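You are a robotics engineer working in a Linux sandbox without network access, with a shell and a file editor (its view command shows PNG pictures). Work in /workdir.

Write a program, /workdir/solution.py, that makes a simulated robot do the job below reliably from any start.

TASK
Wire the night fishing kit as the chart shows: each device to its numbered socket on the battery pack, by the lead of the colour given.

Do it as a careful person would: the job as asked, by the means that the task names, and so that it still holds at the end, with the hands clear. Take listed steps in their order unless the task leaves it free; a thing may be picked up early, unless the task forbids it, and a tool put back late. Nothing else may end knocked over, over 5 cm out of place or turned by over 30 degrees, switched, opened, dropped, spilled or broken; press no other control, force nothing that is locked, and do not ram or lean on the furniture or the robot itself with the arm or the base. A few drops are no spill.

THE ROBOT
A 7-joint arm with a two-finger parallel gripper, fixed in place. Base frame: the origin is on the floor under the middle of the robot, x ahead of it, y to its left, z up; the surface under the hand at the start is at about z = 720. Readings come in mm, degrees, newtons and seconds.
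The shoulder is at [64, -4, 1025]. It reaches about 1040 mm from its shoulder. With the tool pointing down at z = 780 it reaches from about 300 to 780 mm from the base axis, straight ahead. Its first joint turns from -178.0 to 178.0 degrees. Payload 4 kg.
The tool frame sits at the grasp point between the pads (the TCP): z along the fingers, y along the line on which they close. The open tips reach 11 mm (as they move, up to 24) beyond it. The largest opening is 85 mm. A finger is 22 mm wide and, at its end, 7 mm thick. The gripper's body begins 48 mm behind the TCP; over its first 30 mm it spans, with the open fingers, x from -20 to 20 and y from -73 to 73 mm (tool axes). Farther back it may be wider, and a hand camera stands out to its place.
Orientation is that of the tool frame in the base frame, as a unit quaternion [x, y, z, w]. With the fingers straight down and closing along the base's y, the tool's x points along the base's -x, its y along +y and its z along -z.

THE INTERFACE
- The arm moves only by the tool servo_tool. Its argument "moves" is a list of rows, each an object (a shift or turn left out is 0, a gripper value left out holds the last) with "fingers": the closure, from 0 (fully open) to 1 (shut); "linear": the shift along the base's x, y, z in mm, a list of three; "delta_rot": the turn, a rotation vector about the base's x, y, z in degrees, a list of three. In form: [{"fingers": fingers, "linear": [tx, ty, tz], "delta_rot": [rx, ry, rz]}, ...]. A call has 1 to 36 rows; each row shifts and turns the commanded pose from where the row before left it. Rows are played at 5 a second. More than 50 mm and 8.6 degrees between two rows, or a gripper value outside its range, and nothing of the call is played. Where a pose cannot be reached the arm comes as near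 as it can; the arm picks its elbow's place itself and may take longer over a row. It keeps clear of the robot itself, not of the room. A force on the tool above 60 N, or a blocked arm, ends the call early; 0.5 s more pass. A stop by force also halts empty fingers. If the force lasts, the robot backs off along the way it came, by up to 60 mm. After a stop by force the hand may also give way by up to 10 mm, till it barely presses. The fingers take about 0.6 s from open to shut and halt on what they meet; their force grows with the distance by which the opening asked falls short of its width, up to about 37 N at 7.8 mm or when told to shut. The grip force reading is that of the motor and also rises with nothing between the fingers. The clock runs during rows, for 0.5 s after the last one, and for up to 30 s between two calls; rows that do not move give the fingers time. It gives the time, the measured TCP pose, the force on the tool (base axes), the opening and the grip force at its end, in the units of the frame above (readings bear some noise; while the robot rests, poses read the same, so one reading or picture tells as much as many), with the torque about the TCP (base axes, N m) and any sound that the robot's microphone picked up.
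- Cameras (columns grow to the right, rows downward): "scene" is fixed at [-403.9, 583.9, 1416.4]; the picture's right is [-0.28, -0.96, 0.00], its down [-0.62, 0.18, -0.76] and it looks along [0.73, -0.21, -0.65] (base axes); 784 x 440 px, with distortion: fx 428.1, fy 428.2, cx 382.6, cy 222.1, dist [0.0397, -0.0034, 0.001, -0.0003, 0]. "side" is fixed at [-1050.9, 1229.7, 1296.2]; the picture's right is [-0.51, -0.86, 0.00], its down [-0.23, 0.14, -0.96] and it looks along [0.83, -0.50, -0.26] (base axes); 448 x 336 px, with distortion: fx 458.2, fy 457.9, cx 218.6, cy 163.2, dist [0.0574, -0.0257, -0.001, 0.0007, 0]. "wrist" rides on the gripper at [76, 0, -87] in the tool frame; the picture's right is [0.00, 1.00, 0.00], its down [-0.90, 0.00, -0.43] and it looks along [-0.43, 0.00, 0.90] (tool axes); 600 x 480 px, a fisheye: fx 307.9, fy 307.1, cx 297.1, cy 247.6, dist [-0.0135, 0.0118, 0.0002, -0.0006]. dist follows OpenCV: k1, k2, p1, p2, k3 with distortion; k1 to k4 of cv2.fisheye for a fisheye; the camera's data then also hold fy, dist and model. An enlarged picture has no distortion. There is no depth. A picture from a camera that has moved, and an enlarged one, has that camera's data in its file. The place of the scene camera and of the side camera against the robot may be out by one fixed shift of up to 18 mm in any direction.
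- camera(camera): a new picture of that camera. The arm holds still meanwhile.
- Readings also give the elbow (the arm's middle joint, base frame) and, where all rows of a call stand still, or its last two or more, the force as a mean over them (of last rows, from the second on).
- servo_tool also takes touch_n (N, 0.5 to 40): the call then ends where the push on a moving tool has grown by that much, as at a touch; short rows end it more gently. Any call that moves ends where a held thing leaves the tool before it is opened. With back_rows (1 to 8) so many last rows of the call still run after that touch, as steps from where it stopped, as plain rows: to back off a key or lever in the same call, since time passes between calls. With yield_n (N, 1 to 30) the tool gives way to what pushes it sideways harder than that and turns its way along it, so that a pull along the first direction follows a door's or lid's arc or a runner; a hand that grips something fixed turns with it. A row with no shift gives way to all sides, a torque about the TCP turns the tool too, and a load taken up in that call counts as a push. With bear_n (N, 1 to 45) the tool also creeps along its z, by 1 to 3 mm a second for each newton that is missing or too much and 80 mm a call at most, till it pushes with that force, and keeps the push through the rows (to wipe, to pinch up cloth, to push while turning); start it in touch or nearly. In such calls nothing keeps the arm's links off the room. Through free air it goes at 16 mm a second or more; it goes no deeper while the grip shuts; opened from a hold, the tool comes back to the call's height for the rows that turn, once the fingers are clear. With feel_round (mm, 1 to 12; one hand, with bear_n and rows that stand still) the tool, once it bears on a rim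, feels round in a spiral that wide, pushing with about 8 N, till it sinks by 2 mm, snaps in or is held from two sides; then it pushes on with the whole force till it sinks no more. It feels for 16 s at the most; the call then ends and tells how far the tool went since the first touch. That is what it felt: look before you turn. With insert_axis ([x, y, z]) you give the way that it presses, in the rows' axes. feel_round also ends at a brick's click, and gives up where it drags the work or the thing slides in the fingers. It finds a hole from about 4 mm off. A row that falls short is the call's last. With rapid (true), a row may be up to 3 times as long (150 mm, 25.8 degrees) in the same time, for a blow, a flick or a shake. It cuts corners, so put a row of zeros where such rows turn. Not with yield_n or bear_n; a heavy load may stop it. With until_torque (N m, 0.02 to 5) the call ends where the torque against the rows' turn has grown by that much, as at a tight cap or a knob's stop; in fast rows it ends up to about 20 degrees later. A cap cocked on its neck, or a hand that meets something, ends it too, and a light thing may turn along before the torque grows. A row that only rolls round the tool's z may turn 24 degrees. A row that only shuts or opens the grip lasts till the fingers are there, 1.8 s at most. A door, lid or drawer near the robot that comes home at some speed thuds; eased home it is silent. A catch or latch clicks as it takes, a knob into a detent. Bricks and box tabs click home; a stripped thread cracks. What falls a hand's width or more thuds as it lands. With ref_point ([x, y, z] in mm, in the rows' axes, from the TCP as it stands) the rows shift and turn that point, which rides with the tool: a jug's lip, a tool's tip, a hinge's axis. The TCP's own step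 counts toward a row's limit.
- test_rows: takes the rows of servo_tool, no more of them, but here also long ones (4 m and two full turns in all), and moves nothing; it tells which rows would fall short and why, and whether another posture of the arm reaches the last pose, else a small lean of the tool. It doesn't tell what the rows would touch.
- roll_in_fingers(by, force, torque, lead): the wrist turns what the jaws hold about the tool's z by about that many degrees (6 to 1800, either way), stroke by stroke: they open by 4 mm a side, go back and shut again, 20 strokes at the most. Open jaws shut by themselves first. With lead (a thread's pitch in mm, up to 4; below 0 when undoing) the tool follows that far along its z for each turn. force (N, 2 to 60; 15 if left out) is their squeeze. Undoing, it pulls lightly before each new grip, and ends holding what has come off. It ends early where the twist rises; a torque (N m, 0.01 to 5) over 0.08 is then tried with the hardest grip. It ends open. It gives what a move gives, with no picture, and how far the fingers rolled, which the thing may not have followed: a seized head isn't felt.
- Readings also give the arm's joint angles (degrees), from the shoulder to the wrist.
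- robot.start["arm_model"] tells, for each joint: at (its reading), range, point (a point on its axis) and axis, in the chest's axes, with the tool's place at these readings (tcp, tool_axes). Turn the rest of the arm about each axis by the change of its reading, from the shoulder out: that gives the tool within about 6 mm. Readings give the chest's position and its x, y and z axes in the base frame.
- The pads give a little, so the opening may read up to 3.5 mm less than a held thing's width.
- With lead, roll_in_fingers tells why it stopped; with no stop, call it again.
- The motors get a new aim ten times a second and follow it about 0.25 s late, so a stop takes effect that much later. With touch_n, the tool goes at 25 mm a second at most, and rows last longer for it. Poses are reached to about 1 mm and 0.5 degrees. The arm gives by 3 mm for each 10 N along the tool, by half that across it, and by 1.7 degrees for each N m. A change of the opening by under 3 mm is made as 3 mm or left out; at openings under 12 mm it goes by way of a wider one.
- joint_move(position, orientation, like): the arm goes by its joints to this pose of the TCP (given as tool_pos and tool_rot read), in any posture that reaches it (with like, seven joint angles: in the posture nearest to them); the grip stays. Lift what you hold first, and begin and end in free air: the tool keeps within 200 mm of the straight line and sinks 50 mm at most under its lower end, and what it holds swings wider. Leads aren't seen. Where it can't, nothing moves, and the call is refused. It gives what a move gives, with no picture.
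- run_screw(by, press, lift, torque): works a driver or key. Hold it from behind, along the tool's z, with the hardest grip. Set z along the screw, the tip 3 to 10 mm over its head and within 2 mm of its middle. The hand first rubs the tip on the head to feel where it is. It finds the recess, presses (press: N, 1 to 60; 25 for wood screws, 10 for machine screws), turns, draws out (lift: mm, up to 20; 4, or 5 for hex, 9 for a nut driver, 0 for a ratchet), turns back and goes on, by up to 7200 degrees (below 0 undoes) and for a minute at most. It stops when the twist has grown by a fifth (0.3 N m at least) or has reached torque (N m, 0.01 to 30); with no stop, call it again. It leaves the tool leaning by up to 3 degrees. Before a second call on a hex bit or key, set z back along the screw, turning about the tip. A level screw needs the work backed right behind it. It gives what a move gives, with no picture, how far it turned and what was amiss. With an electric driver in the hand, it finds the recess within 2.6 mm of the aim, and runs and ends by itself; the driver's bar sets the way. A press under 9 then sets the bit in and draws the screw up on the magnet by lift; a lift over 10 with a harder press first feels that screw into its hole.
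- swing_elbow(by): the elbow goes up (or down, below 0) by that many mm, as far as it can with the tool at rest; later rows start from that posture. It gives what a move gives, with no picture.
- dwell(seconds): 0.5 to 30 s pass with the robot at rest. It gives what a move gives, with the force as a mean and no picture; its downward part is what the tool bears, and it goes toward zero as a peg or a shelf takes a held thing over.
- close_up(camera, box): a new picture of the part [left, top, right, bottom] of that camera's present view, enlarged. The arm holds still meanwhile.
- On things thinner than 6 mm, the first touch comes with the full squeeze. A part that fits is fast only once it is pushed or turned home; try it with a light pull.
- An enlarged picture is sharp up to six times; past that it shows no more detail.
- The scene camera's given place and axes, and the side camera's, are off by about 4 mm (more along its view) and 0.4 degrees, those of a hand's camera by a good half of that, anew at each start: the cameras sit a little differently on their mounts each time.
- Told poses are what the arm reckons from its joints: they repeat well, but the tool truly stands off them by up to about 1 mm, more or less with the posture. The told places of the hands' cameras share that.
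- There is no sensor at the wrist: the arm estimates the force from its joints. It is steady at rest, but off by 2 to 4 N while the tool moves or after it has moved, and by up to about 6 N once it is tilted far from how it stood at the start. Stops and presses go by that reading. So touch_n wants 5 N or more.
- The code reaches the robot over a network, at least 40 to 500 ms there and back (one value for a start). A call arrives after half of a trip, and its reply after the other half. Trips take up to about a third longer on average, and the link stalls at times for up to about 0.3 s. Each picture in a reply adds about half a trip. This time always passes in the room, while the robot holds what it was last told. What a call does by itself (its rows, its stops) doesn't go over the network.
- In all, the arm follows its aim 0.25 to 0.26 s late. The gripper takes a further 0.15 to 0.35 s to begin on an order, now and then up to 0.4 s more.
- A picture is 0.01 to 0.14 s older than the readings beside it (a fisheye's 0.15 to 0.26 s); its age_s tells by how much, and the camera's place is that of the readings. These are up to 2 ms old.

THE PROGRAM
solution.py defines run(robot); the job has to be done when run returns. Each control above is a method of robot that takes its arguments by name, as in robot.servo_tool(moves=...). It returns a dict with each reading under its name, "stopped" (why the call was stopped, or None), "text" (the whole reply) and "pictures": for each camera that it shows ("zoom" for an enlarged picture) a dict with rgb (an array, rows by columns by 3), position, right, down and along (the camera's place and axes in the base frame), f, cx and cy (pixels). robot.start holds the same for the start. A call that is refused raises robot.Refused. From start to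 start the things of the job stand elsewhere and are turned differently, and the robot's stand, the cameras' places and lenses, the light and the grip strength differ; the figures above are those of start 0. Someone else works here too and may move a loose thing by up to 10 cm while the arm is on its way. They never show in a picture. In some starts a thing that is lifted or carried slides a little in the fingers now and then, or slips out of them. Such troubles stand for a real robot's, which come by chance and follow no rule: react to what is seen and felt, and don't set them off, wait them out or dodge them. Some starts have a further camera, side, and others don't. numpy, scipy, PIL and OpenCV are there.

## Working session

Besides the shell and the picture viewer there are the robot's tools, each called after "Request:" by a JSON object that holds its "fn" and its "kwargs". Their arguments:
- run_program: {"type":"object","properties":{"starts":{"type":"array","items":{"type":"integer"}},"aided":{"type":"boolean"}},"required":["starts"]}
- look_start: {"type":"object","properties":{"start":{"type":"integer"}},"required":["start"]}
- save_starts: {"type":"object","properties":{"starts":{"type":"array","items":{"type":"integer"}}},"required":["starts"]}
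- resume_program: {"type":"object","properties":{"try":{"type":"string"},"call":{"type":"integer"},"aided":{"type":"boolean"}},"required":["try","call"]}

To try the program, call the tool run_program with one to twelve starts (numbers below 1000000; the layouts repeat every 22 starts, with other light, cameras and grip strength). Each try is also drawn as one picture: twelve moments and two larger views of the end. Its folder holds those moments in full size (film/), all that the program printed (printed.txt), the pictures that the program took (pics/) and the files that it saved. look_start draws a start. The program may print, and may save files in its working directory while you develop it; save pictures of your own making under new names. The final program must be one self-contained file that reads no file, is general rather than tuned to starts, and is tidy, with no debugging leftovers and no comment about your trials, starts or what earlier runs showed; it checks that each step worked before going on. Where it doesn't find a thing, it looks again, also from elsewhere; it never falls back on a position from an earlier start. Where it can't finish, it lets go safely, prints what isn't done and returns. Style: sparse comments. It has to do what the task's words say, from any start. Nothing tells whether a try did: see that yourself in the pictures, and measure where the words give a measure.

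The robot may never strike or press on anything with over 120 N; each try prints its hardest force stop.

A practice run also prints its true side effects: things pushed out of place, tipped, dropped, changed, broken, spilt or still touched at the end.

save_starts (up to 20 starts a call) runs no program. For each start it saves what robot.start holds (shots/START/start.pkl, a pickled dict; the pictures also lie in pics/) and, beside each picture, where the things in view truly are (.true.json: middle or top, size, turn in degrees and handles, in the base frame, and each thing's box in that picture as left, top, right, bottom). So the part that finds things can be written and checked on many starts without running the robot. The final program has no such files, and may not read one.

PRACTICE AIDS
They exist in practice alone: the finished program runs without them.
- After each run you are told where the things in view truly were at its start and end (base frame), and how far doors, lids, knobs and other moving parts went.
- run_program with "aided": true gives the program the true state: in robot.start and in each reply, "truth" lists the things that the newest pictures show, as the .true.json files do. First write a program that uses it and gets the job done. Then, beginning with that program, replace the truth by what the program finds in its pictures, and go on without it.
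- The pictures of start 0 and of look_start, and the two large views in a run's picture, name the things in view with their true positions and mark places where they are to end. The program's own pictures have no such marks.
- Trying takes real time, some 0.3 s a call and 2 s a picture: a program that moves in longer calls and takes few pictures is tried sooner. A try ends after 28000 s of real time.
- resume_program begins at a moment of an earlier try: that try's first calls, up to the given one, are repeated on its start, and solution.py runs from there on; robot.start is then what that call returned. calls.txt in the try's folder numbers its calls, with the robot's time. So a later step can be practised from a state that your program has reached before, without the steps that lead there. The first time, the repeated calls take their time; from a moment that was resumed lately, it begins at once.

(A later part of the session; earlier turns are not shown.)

```bash
cd /workdir && ls && ls dev runs && wc -l dev/p*.py solution.py && cat dev/p1_vision.py
```

```text
dev
log.txt
pics
runs
shots
solution.py
start0
v
dev:
build.py
geo.py
mont.py
p1_vision.py
p2_plugs.py
p3_arm.py
p4_job.py
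show.sh
t1.py
t10.py
t11.py
t12.py
t2.py
t3.py
t4.py
t5.py
t6.py
t7.py
t8.py
t9.py
x1.py
x2.py

runs:
003_start0
004_start0
005_start11
005_start13
005_start16
005_start18
005_start3
005_start7
006_start11
006_start13
006_start7
006_start9
007_start1
007_start11
007_start16
007_start18
007_start2
007_start4
007_start7
007_start9
008_start0
009_start0
009_start13
009_start2
009_start7
   353 dev/p1_vision.py
   196 dev/p2_plugs.py
   117 dev/p3_arm.py
   547 dev/p4_job.py
  1210 solution.py
  2423 total
"""Wire the night fishing kit as its chart shows.

Lengths are in mm and angles in degrees. The board's frame has u along the row of
sockets (to the right, seen from the front), n into the sockets and z up.
"""
import itertools
from dataclasses import dataclass
from functools import cached_property

import cv2
import numpy as np
from scipy.spatial.transform import Rotation

UP = np.array([0.0, 0.0, 1.0])
BENCH = 720.0
BENCH_TINT = np.array([-0.67, 0.05, 4.8])
COLOURS = ("red", "green", "blue", "white")
PRIMARIES = {"red": (0, 0.2, 0.8), "green": (1, 0.0, 0.5), "blue": (2, 0.46, 0.68)}

BOARD_LENGTH = 690.0
BOARD_LIP = 12.0
BOARD_TOP = BENCH + 12.0
CHART_LEAN = 27.0

HALF_BODY = 14.0
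HALF_WIDTH = 6.5
ROUNDING = 2.0
BARREL = 10.0
RELIEF = 10.0
RELIEF_RADII = (4.7, 2.9)
CABLE_RADIUS = 2.25
CABLE = 360.0
LYING = BENCH + HALF_WIDTH

FULL_OPENING = 85.0
WRIST_MIDDLE = 20.0
ELBOW_RANGE = (142.0, 16.0)
FINGERTIP = 24.0
UNFLIPPED = [15, -30, 120, 70, 20, 90]
HALF_FLIPPED = [15, -30, 120, -110, -25, -70]
FLIPPED = [30, -35, 90, -160, -70, -35]
PAD_HALF = 11.0
PAD_EDGES = (((11.0, 43.9, -20.0), (11.0, 43.9, 5.0)),
             ((7.0, 42.6, 10.0), (-7.0, 42.6, 10.0)),
             ((-11.0, 42.6, 5.0), (-11.0, 42.6, -15.0)))

ABOVE_KIT = BENCH + 235.0
CARRYING = BENCH + 80.0
HOVER = 60.0
TOW_LINE = -210.0
LEANS = ((0, 10, 0), (0, 22, 30), (0, 0, 100), (0, -15, 110), (180, 10, 120), (180, -10, 130))
MOST_MOVES = 45


LOG = []  # DEV
def log(*words):  # DEV
    if not LOG: LOG.append(open("log.txt", "w")); np.set_printoptions(precision=1, suppress=True, linewidth=250)  # DEV
    print(*[round(float(w), 2) if isinstance(w, (float, np.floating)) else w for w in words], file=LOG[0], flush=True)  # DEV
class Trouble(Exception):
    """A step did not work out."""


def unit(v):
    v = np.asarray(v, float)
    return v / (np.linalg.norm(v, axis=-1, keepdims=True) + 1e-12)


def heading(yaw):
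    return np.array([np.cos(np.radians(yaw)), np.sin(np.radians(yaw)), 0.0])


def yaw_of(v):
    return np.degrees(np.arctan2(v[1], v[0]))


def wrap(angle):
    return (angle + 180.0) % 360.0 - 180.0


def grid(origin, across, down, xs, ys):
    x, y = np.meshgrid(xs, ys)
    return origin + x[..., None] * across + y[..., None] * down


def ramp(x, low, high):
    return np.clip((x - low) / (high - low), 0.0, 1.0)


def peaks(score, least, apart, most=20):
    score, found = score.copy(), []
    while len(found) < most:
        row, col = np.unravel_index(score.argmax(), score.shape)
        if score[row, col] < least:
            break
        found.append((row, col))
        cv2.circle(score, (int(col), int(row)), int(apart), -1.0, -1)
    return found


def vertex(before, at, after):
    return np.clip(0.5 * (before - after) / np.minimum(before - 2 * at + after, -1e-9), -0.5, 0.5)


@dataclass
class Board:
    origin: np.ndarray
    yaw: float

    @cached_property
    def n(self):
        return heading(self.yaw)

    @cached_property
    def u(self):
        return heading(self.yaw - 90.0)

    def world(self, u, n, z):
        return self.origin + u * self.u + n * self.n + z * UP

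    def local(self, points):
        return (np.asarray(points) - self.origin) @ np.array([self.u, self.n, UP]).T


class View:
    """A picture together with its camera."""

    def __init__(self, picture, shift=0.0):
        self.rgb = np.asarray(picture["rgb"], np.float32)
        self.position = np.asarray(picture["position"], float) + shift
        self.axes = np.array([picture["right"], picture["down"], picture["along"]], float)
        self.focal = np.array([picture["f"], picture.get("fy", picture["f"])])
        self.centre = np.array([picture["cx"], picture["cy"]])
        self.dist = picture.get("dist")
        self.fisheye = self.dist is not None and picture.get("model") == "fisheye"
        self.maps = {}

    def project(self, points):
        x, y, z = np.moveaxis((np.asarray(points) - self.position) @ self.axes.T, -1, 0)
        k = self.dist
        if self.fisheye:
            r = np.hypot(x, y) + 1e-9
            t = np.arctan2(r, z)
            scale = t * np.polyval([k[3], k[2], k[1], k[0], 1.0], t * t) / r
            x, y = x * scale, y * scale
        else:
            x, y = x / np.maximum(z, 1.0), y / np.maximum(z, 1.0)
            if k is not None:
                rr = np.minimum(x * x + y * y, 4.0)
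                scale = np.polyval([k[4], k[1], k[0], 1.0], rr)
                x, y = (x * scale + 2 * k[2] * x * y + k[3] * (rr + 2 * x * x),
                        y * scale + 2 * k[3] * x * y + k[2] * (rr + 2 * y * y))
        return np.clip(np.stack([x, y], -1) * self.focal + self.centre, -9999, 9999)

    def pixels_per_mm(self, point):
        ends = self.project([point, point + unit(np.cross(point - self.position, self.axes[1]))])
        return np.linalg.norm(ends[1] - ends[0])

    def inside(self, pixels):
        return np.all((pixels > 1) & (pixels < np.array(self.rgb.shape[1::-1]) - 2), -1)

    def pick(self, image, pixels):
        return cv2.remap(image, pixels.astype(np.float32), None, cv2.INTER_LINEAR)

    def sample(self, image, points):
        return self.pick(image, self.project(points))

    @cached_property
    def grey(self):
        return self.rgb.mean(-1)

    @cached_property
    def tint(self):
        """Warmth, greenness and brightness in logs, and the same for the blue bench."""
        log = np.log(self.rgb + 8.0)
        tint = np.stack([log[..., 0] - log[..., 2],
                         log[..., 1] - (log[..., 0] + log[..., 2]) / 2, log.mean(-1)], -1)
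        few = tint[::3, ::3].reshape(-1, 3)
        bluish = few[(few[:, 0] < -0.45) & (few[:, 0] > -1.05) & (abs(few[:, 1]) < 0.2) & (few[:, 2] > 4.0)]
        if len(bluish) < 0.05 * len(few):
            return tint, BENCH_TINT
        return tint, np.median(bluish[bluish[:, 2] >= np.percentile(bluish[:, 2], 40)], 0)

    def map(self, kind):
        """How much each pixel looks like a lead's colour, the bench or wood, from 0 to 1."""
        if kind not in self.maps:
            tint, bench = self.tint
            warm, green, bright = np.moveaxis(tint - bench, -1, 0)
            if kind in PRIMARIES:
                channel, low, high = PRIMARIES[kind]
                others = np.delete(self.rgb, channel, -1).max(-1)
                m = ramp(np.log((self.rgb[..., channel] + 8) / (others + 8)), low, high)
            elif kind == "white":
                m = (ramp(abs(tint[..., 0] + 0.08), 0.36, 0.18) * ramp(abs(tint[..., 1]), 0.15, 0.08)
                     * ramp(tint[..., 2] - min(bench[2], BENCH_TINT[2]), -0.15, 0.2))
            elif kind == "wood":
                m = (ramp(warm, 0.7, 0.85) * ramp(warm, 1.9, 1.6)
                     * ramp(bright, -0.6, -0.3) * ramp(green, -0.12, -0.04))
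            else:
                m = ramp(abs(warm), 0.4, 0.25) * ramp(abs(green), 0.2, 0.1) * ramp(bright, -1.2, -0.8)
            self.maps[kind] = m.astype(np.float32)
        return self.maps[kind]


def find_board(views, yaws, step):
    """The middle of the long wooden edge that has bench in front of it."""
    reach = np.arange(-700.0, 700.0, step)
    depth = np.arange(300.0, 950.0, step)
    best = (0.0, None)
    for yaw in yaws:
        points = grid(UP * (BENCH + 8), heading(yaw - 90), heading(yaw), reach, depth)
        edge = 0.0
        for view in views:
            pixels = view.project(points)
            bench = cv2.blur(view.pick(view.map("bench"), pixels), (1, int(24 / step)))
            wood = cv2.blur(view.pick(view.map("wood"), pixels), (1, int(12 / step)))
            edge = np.maximum(edge, np.roll(bench, int(22 / step), 0) * wood)
        score = cv2.blur(edge, (int(BOARD_LENGTH / step), 1), borderType=cv2.BORDER_CONSTANT)
        row, col = np.unravel_index(score.argmax(), score.shape)
        if score[row, col] > best[0]:
            best = (score[row, col], Board(points[row, col] * [1, 1, 0] + heading(yaw) * (BOARD_LIP - 4), yaw))
    return best


def find_rings(view, centre, board, half_width, half_height, least, step=0.3):
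    """The sockets' printed rings, as points on the upright plane through centre."""
    span = np.arange(-9.0, 9.01, step)
    radius = np.hypot(*np.meshgrid(span, span))
    pattern = (np.exp(-((radius - 3.65) / 0.7) ** 2) + np.exp(-((radius - 8.5) / 0.8) ** 2)
               + 0.2 * (radius > 3.3))
    disc = (radius <= 9.0).astype(np.float32)
    pattern = (pattern - pattern[disc > 0].mean()) * disc
    pattern = (pattern / np.linalg.norm(pattern)).astype(np.float32)
    points = grid(centre, board.u, UP, np.arange(-half_width, half_width, step),
                  np.arange(-half_height, half_height, step))
    pixels = view.project(points)
    face = view.pick(view.grey, pixels)
    total, squares = cv2.filter2D(face, -1, disc), cv2.filter2D(face * face, -1, disc)
    spread = np.sqrt(np.maximum(squares - total * total / disc.sum(), 0) + 16 * disc.sum())
    score = cv2.filter2D(face, -1, pattern) / spread
    whole = cv2.erode(view.inside(pixels).astype(np.uint8), disc.astype(np.uint8),
                      borderType=cv2.BORDER_CONSTANT, borderValue=0)
    rings = []
    for row, col in peaks(score * whole, least, 15 / step):
        right, up = vertex(*score[row, col - 1:col + 2]), vertex(*score[row - 1:row + 2, col])
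        rings.append(points[row, col] + step * (right * board.u + up * UP))
    return rings


def locate_sockets(views, board):
    """Triangulates the rings, which lie in one upright plane. Gives its frame and the sockets."""
    middle = board.world(0, 0, BENCH + 50)
    groups = []
    for view in views:
        for ring in find_rings(view, middle, board, 400, 30, 0.5):
            near = [g for g in groups if np.linalg.norm(g[0][0] - ring) < 18]
            if near:
                near[0].append((ring, view))
            else:
                groups.append([(ring, view)])
    crossings = []
    for group in (g for g in groups if len(g) > 1):
        rays = [unit(ring - view.position) for ring, view in group]
        across = [np.eye(3) - np.outer(ray, ray) for ray in rays]
        crossings.append(np.linalg.solve(sum(across), sum(a @ g[1].position for a, g in zip(across, group))))
    if len(crossings) < 4:
        return board, []
    u, n, z = board.local(crossings).T
    slope, offset = np.polyfit(u, n, 1)
    board = Board(board.world(0, offset, 0), board.yaw + np.degrees(np.arctan(slope)))
    sockets = []
    for group in groups:
        hits = [view.position + (ring - view.position) * board.local(view.position)[1]
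                / ((view.position - ring) @ board.n) for ring, view in group]
        sockets.append(np.mean(hits, 0))
    sockets = sorted((s for s in sockets if abs(s[2] - np.median(z)) < 4), key=lambda s: s @ board.u)
    return board, sockets


def lettering(patch):
    """The print in a grey patch, cut out and brought to one size; None if there is none."""
    if patch.size == 0:
        return None
    ink = abs(patch - np.median(patch))
    ink /= np.percentile(ink, 97) + 1e-6
    count, _, stats, _ = cv2.connectedComponentsWithStats((ink > 0.5).astype(np.uint8))
    height, width = patch.shape
    boxes = [(x, y, x + w, y + h) for x, y, w, h, _ in stats[1:count]
             if x > 0 and y > 0 and x + w < width and y + h < height and h > 0.2 * height]
    if not boxes:
        return None
    (left, top, _, _), (_, _, right, bottom) = np.min(boxes, 0), np.max(boxes, 0)
    word = cv2.resize(np.minimum(ink[top:bottom, left:right], 1), (128, 24), interpolation=cv2.INTER_AREA)
    word = cv2.GaussianBlur(word, (0, 0), 1.5)
    return unit((word - word.mean()).ravel())


def read_chart(view, board):
    """The chart's rows, from the top: the number's picture, the lead's colour, the device name's picture."""
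    slope = UP * np.cos(np.radians(CHART_LEAN)) + board.n * np.sin(np.radians(CHART_LEAN))
    steps = np.arange(-260.0, 260.0, 0.5)
    sheet = view.sample(view.rgb, grid(board.world(0, 280, BENCH + 140), board.u, -slope, steps, steps))
    grey = sheet.mean(-1)
    bars = {}
    for colour, channel in (("red", 0), ("green", 1), ("blue", 2)):
        strong = sheet[..., channel] > 1.45 * np.delete(sheet, channel, -1).max(-1) + 10
        count, _, stats, centres = cv2.connectedComponentsWithStats(strong.astype(np.uint8))
        flat = [i for i in range(1, count) if 200 < stats[i, 2] < 600 and 8 < stats[i, 4] / stats[i, 2] < 36]
        if not flat:
            raise Trouble(f"no {colour} line is seen on the chart")
        i = max(flat, key=lambda i: stats[i, 4])
        bars[colour] = (centres[i, 1], stats[i, 0], stats[i, 0] + stats[i, 2])
    heights = sorted(bar[0] for bar in bars.values())
    pitch = np.diff(heights).min()
    _, left, right = np.median(list(bars.values()), 0)

    def cell(y, start, end, half):
        x0, x1 = (int(left + t * (right - left)) for t in (start, end))
        return grey[max(int(y - half * pitch), 0):int(y + half * pitch), max(x0, 0):x1]

    gaps = [(a + b) / 2 for a, b in zip(heights, heights[1:]) if b - a > 1.5 * pitch]
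    ends = [heights[0] - pitch, heights[-1] + pitch]
    bars["white"] = (max(gaps or ends, key=lambda y: np.median(cell(y, 0.1, 0.9, 0.1))
                         - np.median(cell(y, -0.25, -0.03, 0.3))),)
    rows = sorted((bar[0] - 0.2 * pitch, colour) for colour, bar in bars.items())
    return [(lettering(cell(y, -0.25, -0.03, 0.43)), colour, lettering(cell(y, 1.02, 1.74, 0.36)))
            for y, colour in rows]


def label_above(socket, views, board, half_width):
    view = min(views, key=lambda v: abs((v.position - socket) @ board.u))
    points = grid(socket, board.u, UP, np.arange(-half_width, half_width, 0.3), np.arange(35.0, 10.5, -0.3))
    return lettering(view.sample(view.grey, points))


def pair_up(printed, labels):
    """For each of the chart's words, the index of the label that reads the same."""
    if any(word is None for word in printed + labels):
        raise Trouble("a word on the chart or the board could not be made out")
    likeness = np.array(printed) @ np.array(labels).T
    rows = np.arange(len(printed))
    ranked = sorted(itertools.permutations(rows), key=lambda order: -likeness[rows, order].sum())
    if likeness[rows, ranked[0]].sum() - likeness[rows, ranked[1]].sum() < 0.15:
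        raise Trouble("the chart's words do not match the labels clearly")
    return ranked[0]


def wiring(chart, sockets, views, board):
    """For each lead's colour, its socket on the battery pack and the one on its device."""
    first = min(range(len(sockets) - 3), key=lambda i: np.linalg.norm(sockets[i + 3] - sockets[i]))
    pack, devices = sockets[first:first + 4], sockets[:first] + sockets[first + 4:]
    numbers = pair_up([row[0] for row in chart], [label_above(s, views, board, 16) for s in pack])
    names = pair_up([row[2] for row in chart], [label_above(s, views, board, 47) for s in devices])
    return {row[1]: [pack[i], devices[j]] for row, i, j in zip(chart, numbers, names)}
```

```bash
cd /workdir && cat dev/p2_plugs.py dev/p3_arm.py
```

```text
from p1_vision import *


@dataclass
class Plug:
    """The middle of a plug's body; the rotation's x points to its tip and its z is up."""
    colour: str
    centre: np.ndarray
    rotation: Rotation
    quality: float = 0.0

    @property
    def axis(self):
        return self.rotation.as_matrix()[:, 0]

    @property
    def yaw(self):
        return yaw_of(self.axis)

    @property
    def pitch(self):
        return np.degrees(np.arcsin(self.axis[2]))

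    def points(self, local):
        return self.centre + np.asarray(local, float) @ self.rotation.as_matrix().T

    def local(self, points):
        return (np.asarray(points) - self.centre) @ self.rotation.as_matrix()

    def nudged(self, step):
        return Plug(self.colour, self.points(step[:3]), self.rotation * Rotation.from_rotvec(step[3:], degrees=True))


def level_plug(colour, centre, yaw):
    return Plug(colour, np.array(centre, float), Rotation.from_euler("z", yaw, degrees=True))


def square_to(direction):
    return unit(np.stack([direction[..., 1], -direction[..., 0]], -1))


def outline(plug, view, ends_only=False):
    """The plug's rim in a view: points in its own frame, outward normals, pixels from there to the rim, scale."""
    scale = view.pixels_per_mm(plug.centre)
    corners = np.array(list(itertools.product((-1, 1), repeat=3))) * (
        np.array([HALF_BODY, HALF_WIDTH, HALF_WIDTH]) - ROUNDING)
    pixels = view.project(plug.points(corners)).astype(np.float32)
    ring = cv2.convexHull(pixels, returnPoints=False)[:, 0]
    outward = square_to(pixels[np.roll(ring, -1)] - pixels[ring])
    root, end = view.project(plug.points([[-HALF_BODY, 0, 0], [-HALF_BODY - RELIEF, 0, 0]]))
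    back, side = unit(end - root), square_to(end - root)
    body = []
    for i, j, normal, following in zip(ring, np.roll(ring, -1), outward, np.roll(outward, -1, 0)):
        count = int(np.linalg.norm(pixels[j] - pixels[i]) / scale)
        body += [(corners[i] + (k + 0.5) / count * (corners[j] - corners[i]), normal) for k in range(count)]
        count = int(4 * np.linalg.norm(following - normal))
        body += [(corners[j], unit(normal + (k + 0.5) / count * (following - normal))) for k in range(count)]
    local, normals = (np.array(column) for column in zip(*body))
    spots = (view.project(plug.points(local)) - root) / scale + ROUNDING * normals
    relief = np.interp(spots @ back, [0, np.linalg.norm(end - root) / scale], RELIEF_RADII)
    shown = (abs(spots @ side) > relief + 0.9) | (spots @ back < -3)
    if ends_only:
        shown &= abs(normals @ back) > 0.4
    rim = [(point, normal, ROUNDING) for point, normal in zip(local[shown], normals[shown])]
    for t, sign in itertools.product(np.linspace(0.15, 0.9, 7), (-1, 1)):
        radius = np.interp(t, [0, 1], RELIEF_RADII)
        spot = root + t * (end - root) + sign * side * radius * scale
        if cv2.pointPolygonTest(pixels[ring], tuple(spot), True) < -(ROUNDING + 1) * scale:
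            rim.append(([-HALF_BODY - t * RELIEF, 0, 0], sign * side, radius))
    local, normals, radii = (np.array(column) for column in zip(*rim))
    return local, normals, radii * scale, scale


def find_edges(view, image, pixels, normals, scale, reach):
    """How far out along each normal the image falls off, in mm, and how clearly."""
    steps = np.arange(-reach - 1, reach + 1.01, 0.2)
    profile = view.pick(image, pixels[:, None] + scale * steps[:, None] * normals[:, None])
    mean = cv2.blur(profile, (5, 1))
    fall, steps = mean[:, :-6] - mean[:, 6:], steps[3:-3]
    best = (fall * np.exp(-0.5 * (steps / reach) ** 2))[:, 1:-1].argmax(1) + 1
    before, at, after = (fall[np.arange(len(fall)), best + k] for k in (-1, 0, 1))
    return steps[best] + 0.2 * vertex(before, at, after), ramp(at, 0.15, 0.6) * view.inside(pixels)


def solve(slopes, misses, weights, prior, drift, tolerance):
    """A robust least-squares step; prior is the spread expected about a start that lies drift behind."""
    step = np.zeros(len(prior))
    stiffness = np.diag(1.0 / np.square(prior))
    for bound in np.array([4, 2, 1, 1]) * tolerance:
        trust = weights / (1 + ((misses - slopes @ step) / bound) ** 2) ** 2
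        step = np.linalg.solve(slopes.T @ (trust[:, None] * slopes) + stiffness,
                               slopes.T @ (trust * misses) - stiffness @ drift)
    return step


def fit_plug(plug, views, spread, reaches=(5, 3, 2, 1.5, 1), ends_only=False):
    """Draws the plug's outline onto its colour's edges; spread is in mm and degrees, in its own axes."""
    drift = np.zeros(6)
    for reach in reaches:
        slopes, misses, weights = [], [], []
        for view in views:
            local, normals, radii, scale = outline(plug, view, ends_only)
            pixels = view.project(plug.points(local))
            miss, weight = find_edges(view, view.map(plug.colour), pixels + normals * radii[:, None],
                                      normals, scale, reach)
            moved = [view.project(plug.nudged(step).points(local)) - pixels for step in np.eye(6)]
            slopes.append(np.einsum("kpi,pi->pk", moved, normals) / scale)
            misses.append(miss)
            weights.append(weight)
        step = solve(np.vstack(slopes), np.hstack(misses), np.hstack(weights), spread, drift, 0.4 * reach)
        plug, drift = plug.nudged(step), drift + step
    plug.quality = min(match(plug, view, ends_only) for view in views)
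    return plug


def match(plug, view, ends_only):
    """The share of the outline, or of its worse end, that has the plug's colour inside and none outside."""
    local, normals, radii, scale = outline(plug, view, ends_only)
    rim = view.project(plug.points(local)) + normals * radii[:, None]
    margin = max(0.9 * scale, 1.4) * normals
    inner, outer = view.pick(view.map(plug.colour), np.array([rim - margin, rim + margin]))
    agrees, front = ramp(inner - outer, 0.2, 0.6), local[:, 0] > 0
    return float(min(agrees[front].mean(), agrees[~front].mean()) if ends_only else agrees.mean())


class Plan:
    """The bench from above in the board's frame, 1 mm a pixel, each spot from the view most over it."""

    def __init__(self, views, board, us, ns):
        self.board, self.corner = board, np.array([us[0], ns[0]])
        self.points = grid(board.world(0, 0, LYING), board.u, board.n, np.arange(*us), np.arange(*ns))
        pixels = [view.project(self.points) for view in views]
        away = [np.linalg.norm(self.points - v.position, axis=-1) + 1e4 * ~v.inside(p) for v, p in zip(views, pixels)]
        nearest = np.argmin(away, 0)
        self.maps = {kind: np.choose(nearest, [v.pick(v.map(kind), p) for v, p in zip(views, pixels)])
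                     for kind in COLOURS + ("bench",)}
        bare = cv2.morphologyEx((self.maps["bench"] > 0.5).astype(np.uint8), cv2.MORPH_OPEN, np.ones((5, 5)))
        self.bench = cv2.morphologyEx(bare, cv2.MORPH_CLOSE, cv2.getStructuringElement(cv2.MORPH_ELLIPSE, (39, 39)))

    def at(self, image, points):
        pixels = (self.board.local(points)[..., :2] - self.corner).astype(np.float32)
        return cv2.remap(image, pixels.reshape(-1, pixels.shape[-2], 2), None, cv2.INTER_LINEAR).reshape(pixels.shape[:-1])


def find_plugs(plan, views, colour):
    """The plugs of one colour that lie on the bench, the clearest first."""
    x, y = np.meshgrid(*[np.arange(-22.0, 23.0)] * 2)
    angles, scores = np.arange(0, 180, 15), []
    for angle in np.radians(angles):
        along, across = abs(x * np.cos(angle) + y * np.sin(angle)), abs(y * np.cos(angle) - x * np.sin(angle))
        body = (along < 13) & (across > 2.4) & (across < 5.6)
        beside = (along < 16) & (across > 10.5) & (across < 13.5)
        scores.append(cv2.filter2D(plan.maps[colour], -1, (body / body.sum() - beside / beside.sum()).astype(np.float32)))
    fits = []
    for row, col in peaks(np.max(scores, 0) * plan.bench, 0.5, 14, most=6):
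        centre = plan.points[row, col]
        yaw = plan.board.yaw - 90 + angles[np.argmax([score[row, col] for score in scores])]
        view = min(views, key=lambda v: np.linalg.norm(v.position - centre))
        ways = [fit_plug(level_plug(colour, centre, yaw + turn), [view], [6, 6, 0.3, 1, 1, 20]) for turn in (0, 180)]
        fits.append(max(ways, key=lambda way: way.quality + tail_cue(way, view)))
    plugs = []
    for plug in sorted(fits, key=lambda fit: -fit.quality):
        u, n, _ = plan.board.local(plug.centre)
        on_board = abs(u) < BOARD_LENGTH / 2 and n > -BOARD_LIP
        if plug.quality > 0.5 and not on_board and not any(np.all(abs(other.local(plug.centre)[:2]) < [26, 10]) for other in plugs):
            plugs.append(plug)
    return plugs


def tail_cue(plug, view):
    """From -1 to 1: how much more of its colour lies behind the plug than ahead of it."""
    line = grid(plug.centre, plug.rotation.apply([0, 1, 0]), plug.axis, np.arange(-3, 4), np.arange(-36, 37))
    colour = view.sample(view.map(plug.colour), line).max(1)
    return colour[:18].mean() - colour[-18:].mean()


def camera_shift(view, position, rotation):
    """How far the hand's camera sits off its told place, in tool axes, from the outline of the open rubber pads."""
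    points, normals = [], []
    for (start, end), sign in itertools.product(PAD_EDGES, (-1, 1)):
        a, b = position + rotation.apply(np.array([start, end]) * [1, sign, 1])
        for t in np.linspace(0, 1, 12):
            points.append(a + t * (b - a))
            normals.append(-sign * square_to(view.project(b) - view.project(a)))
    points, normals = np.array(points), np.array(normals)
    scale = view.pixels_per_mm(points.mean(0))
    rubber = ramp(view.grey / np.exp(view.tint[1][2]), 0.65, 0.2).astype(np.float32)
    shift = np.zeros(3)
    for reach in (8, 6, 4, 2, 1, 1):
        pixels = view.project(points - rotation.apply(shift))
        miss, weight = find_edges(view, rubber, pixels, normals, scale, reach)
        moved = [view.project(points - rotation.apply(shift + step)) - pixels for step in np.eye(3)]
        slopes = np.einsum("kpi,pi->pk", moved, normals) / scale
        shift += solve(slopes, miss, weight, [5, 5, 5], shift, 0.4 * reach)
    log("pads", np.round(miss.reshape(6, 12).mean(1) * 10, 1))  # DEV
    return shift, np.mean(weight * (abs(miss) < 0.6))
from p2_plugs import *


def tool_frame(yaw, tilt):
    """Fingers down and leaning towards yaw by tilt, with the camera behind them."""
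    ahead, t = heading(yaw), np.radians(tilt)
    z = ahead * np.sin(t) - UP * np.cos(t)
    x = -ahead * np.cos(t) - UP * np.sin(t)
    return Rotation.from_matrix(np.column_stack([x, np.cross(z, x), z]))


def still(count):
    return [{"linear": [0.0, 0.0, 0.0]}] * count


class Arm:
    def __init__(self, robot):
        self.robot = robot
        self.facing = 0.0
        self.shift = np.zeros(3)
        self.note(robot.start)
        self.first = (View(robot.start["pictures"]["wrist"]), self.position, self.rotation)
        model = robot.start["arm_model"]
        shoulder, elbow, wrist = np.array(model["point"])[[1, 3, 5]]
        upper, fore = np.linalg.norm(elbow - shoulder), np.linalg.norm(wrist - elbow)
        self.span = np.sqrt(upper ** 2 + fore ** 2 + 2 * upper * fore * np.cos(np.radians(ELBOW_RANGE)))
        self.shoulder = robot.start["chest position"] + shoulder @ np.array(robot.start["chest axes"])
        self.hand = np.linalg.norm(wrist - model["tcp"])

    def note(self, reply):
        self.position = np.array(reply["tool_pos"], float)
        self.rotation = Rotation.from_quat(reply["tool_rot"])
        self.width = reply["width"]
        self.reply = reply  # DEV
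        return reply

    def unwound(self, yaw):
        """That yaw, counted within the one turn that the wrist can make."""
        return self.facing + WRIST_MIDDLE + wrap(yaw - self.facing - WRIST_MIDDLE)

    @property
    def yaw(self):
        return self.unwound(yaw_of(self.rotation.apply([0, 1, 0])) - 90)

    @property
    def tilt(self):
        z = self.rotation.apply([0, 0, 1])
        return np.degrees(np.arctan2(z @ heading(self.yaw), -z[2]))

    def in_reach(self, position, frame):
        """The nearest place at that height where the arm can hold the tool so."""
        wrist = position - frame.apply([0, 0, self.hand]) - self.shoulder
        level = wrist * [1, 1, 0]
        nearest, farthest = np.sqrt(np.maximum(self.span ** 2 - wrist[2] ** 2, 0))
        return position + unit(level) * np.clip(np.linalg.norm(level), nearest, farthest) - level

    def rows(self, position, yaw, tilt, step):
        start_yaw, start_tilt, yaw = self.yaw, self.tilt, self.unwound(yaw)
        count = int(max(np.linalg.norm(position - self.position) / step,
                        np.hypot(yaw - start_yaw, tilt - start_tilt) / 6.0)) + 1
        rows, place, frame = [], self.position, self.rotation
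        for t in np.arange(1, count + 1) / count:
            next_frame = tool_frame(start_yaw + t * (yaw - start_yaw), start_tilt + t * (tilt - start_tilt))
            shift = self.in_reach(self.position + t * (position - self.position), next_frame) - place
            shift *= min(1.0, 48.0 / (np.linalg.norm(shift) + 1e-9))
            rows.append({"linear": shift.tolist(), "delta_rot": (next_frame * frame.inv()).as_rotvec(degrees=True).tolist()})
            place, frame = place + shift, next_frame
        return rows

    def move(self, position, yaw=None, tilt=None, step=35.0, touch=None, within=8.0):
        """Goes in a straight line, as far as the reach allows. Tells whether it got there unhindered."""
        yaw, tilt = self.yaw if yaw is None else yaw, self.tilt if tilt is None else tilt
        position = self.in_reach(position, tool_frame(yaw, tilt))
        guard = {"touch_n": touch} if touch else {}
        for _ in range(3):
            rows = self.rows(position, yaw, tilt, step) + still(2)
            for first in range(0, len(rows), 36):
                reply = self.note(self.robot.servo_tool(moves=rows[first:first + 36], **guard))
                if reply["stopped"]:
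                    log("  STOPPED", reply["stopped"], "short by", position - self.position, "force", reply["ft_force"])  # DEV
                    return False
            off = np.linalg.norm(position - self.position)
            turned = np.degrees((self.rotation * tool_frame(yaw, tilt).inv()).magnitude())
            if off < within and turned < 0.5 + within / 2:
                return True
        log("  FELL SHORT", position - self.position, turned, reply["joint angles"], [l for l in reply["text"].split("\n") if "short" in l])  # DEV
        return off < within + 1.5 and turned < 2 + within / 2

    def go(self, position, yaw=None, tilt=None, **how):
        if not self.move(position, yaw, tilt, **how):
            raise Trouble("the hand did not get to its place")

    def open(self, width):
        if abs(self.width - width) > 1.0 or width == 0:
            self.note(self.robot.servo_tool(moves=[{"fingers": 1.0 - width / FULL_OPENING}] + still(3)))

    def shut(self):
        self.open(0)

    def view(self, picture):
        return View(picture, self.rotation.apply(self.shift))

    def look(self):
        return self.view(self.robot.camera(camera="wrist")["pictures"]["wrist"])

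    def zoom(self, points):
        """An enlarged picture from the hand that takes in these points."""
        lens, position, rotation = self.first
        pixels = lens.project(position + rotation.apply(self.rotation.inv().apply(points - self.position) - self.shift))
        size = np.array(lens.rgb.shape[1::-1])
        half = np.clip(np.ptp(pixels, axis=0).max() / 2, 50, size.min() / 2)
        middle = np.clip((pixels.min(0) + pixels.max(0)) / 2, half, size - half)
        box = [int(v) for v in np.hstack([middle - half, middle + half])]
        return self.view(self.robot.close_up(camera="wrist", box=box)["pictures"]["zoom"])

    def zoom_at(self, point, radius):
        return self.zoom(point + radius * np.vstack([np.eye(3), -np.eye(3)]))
```

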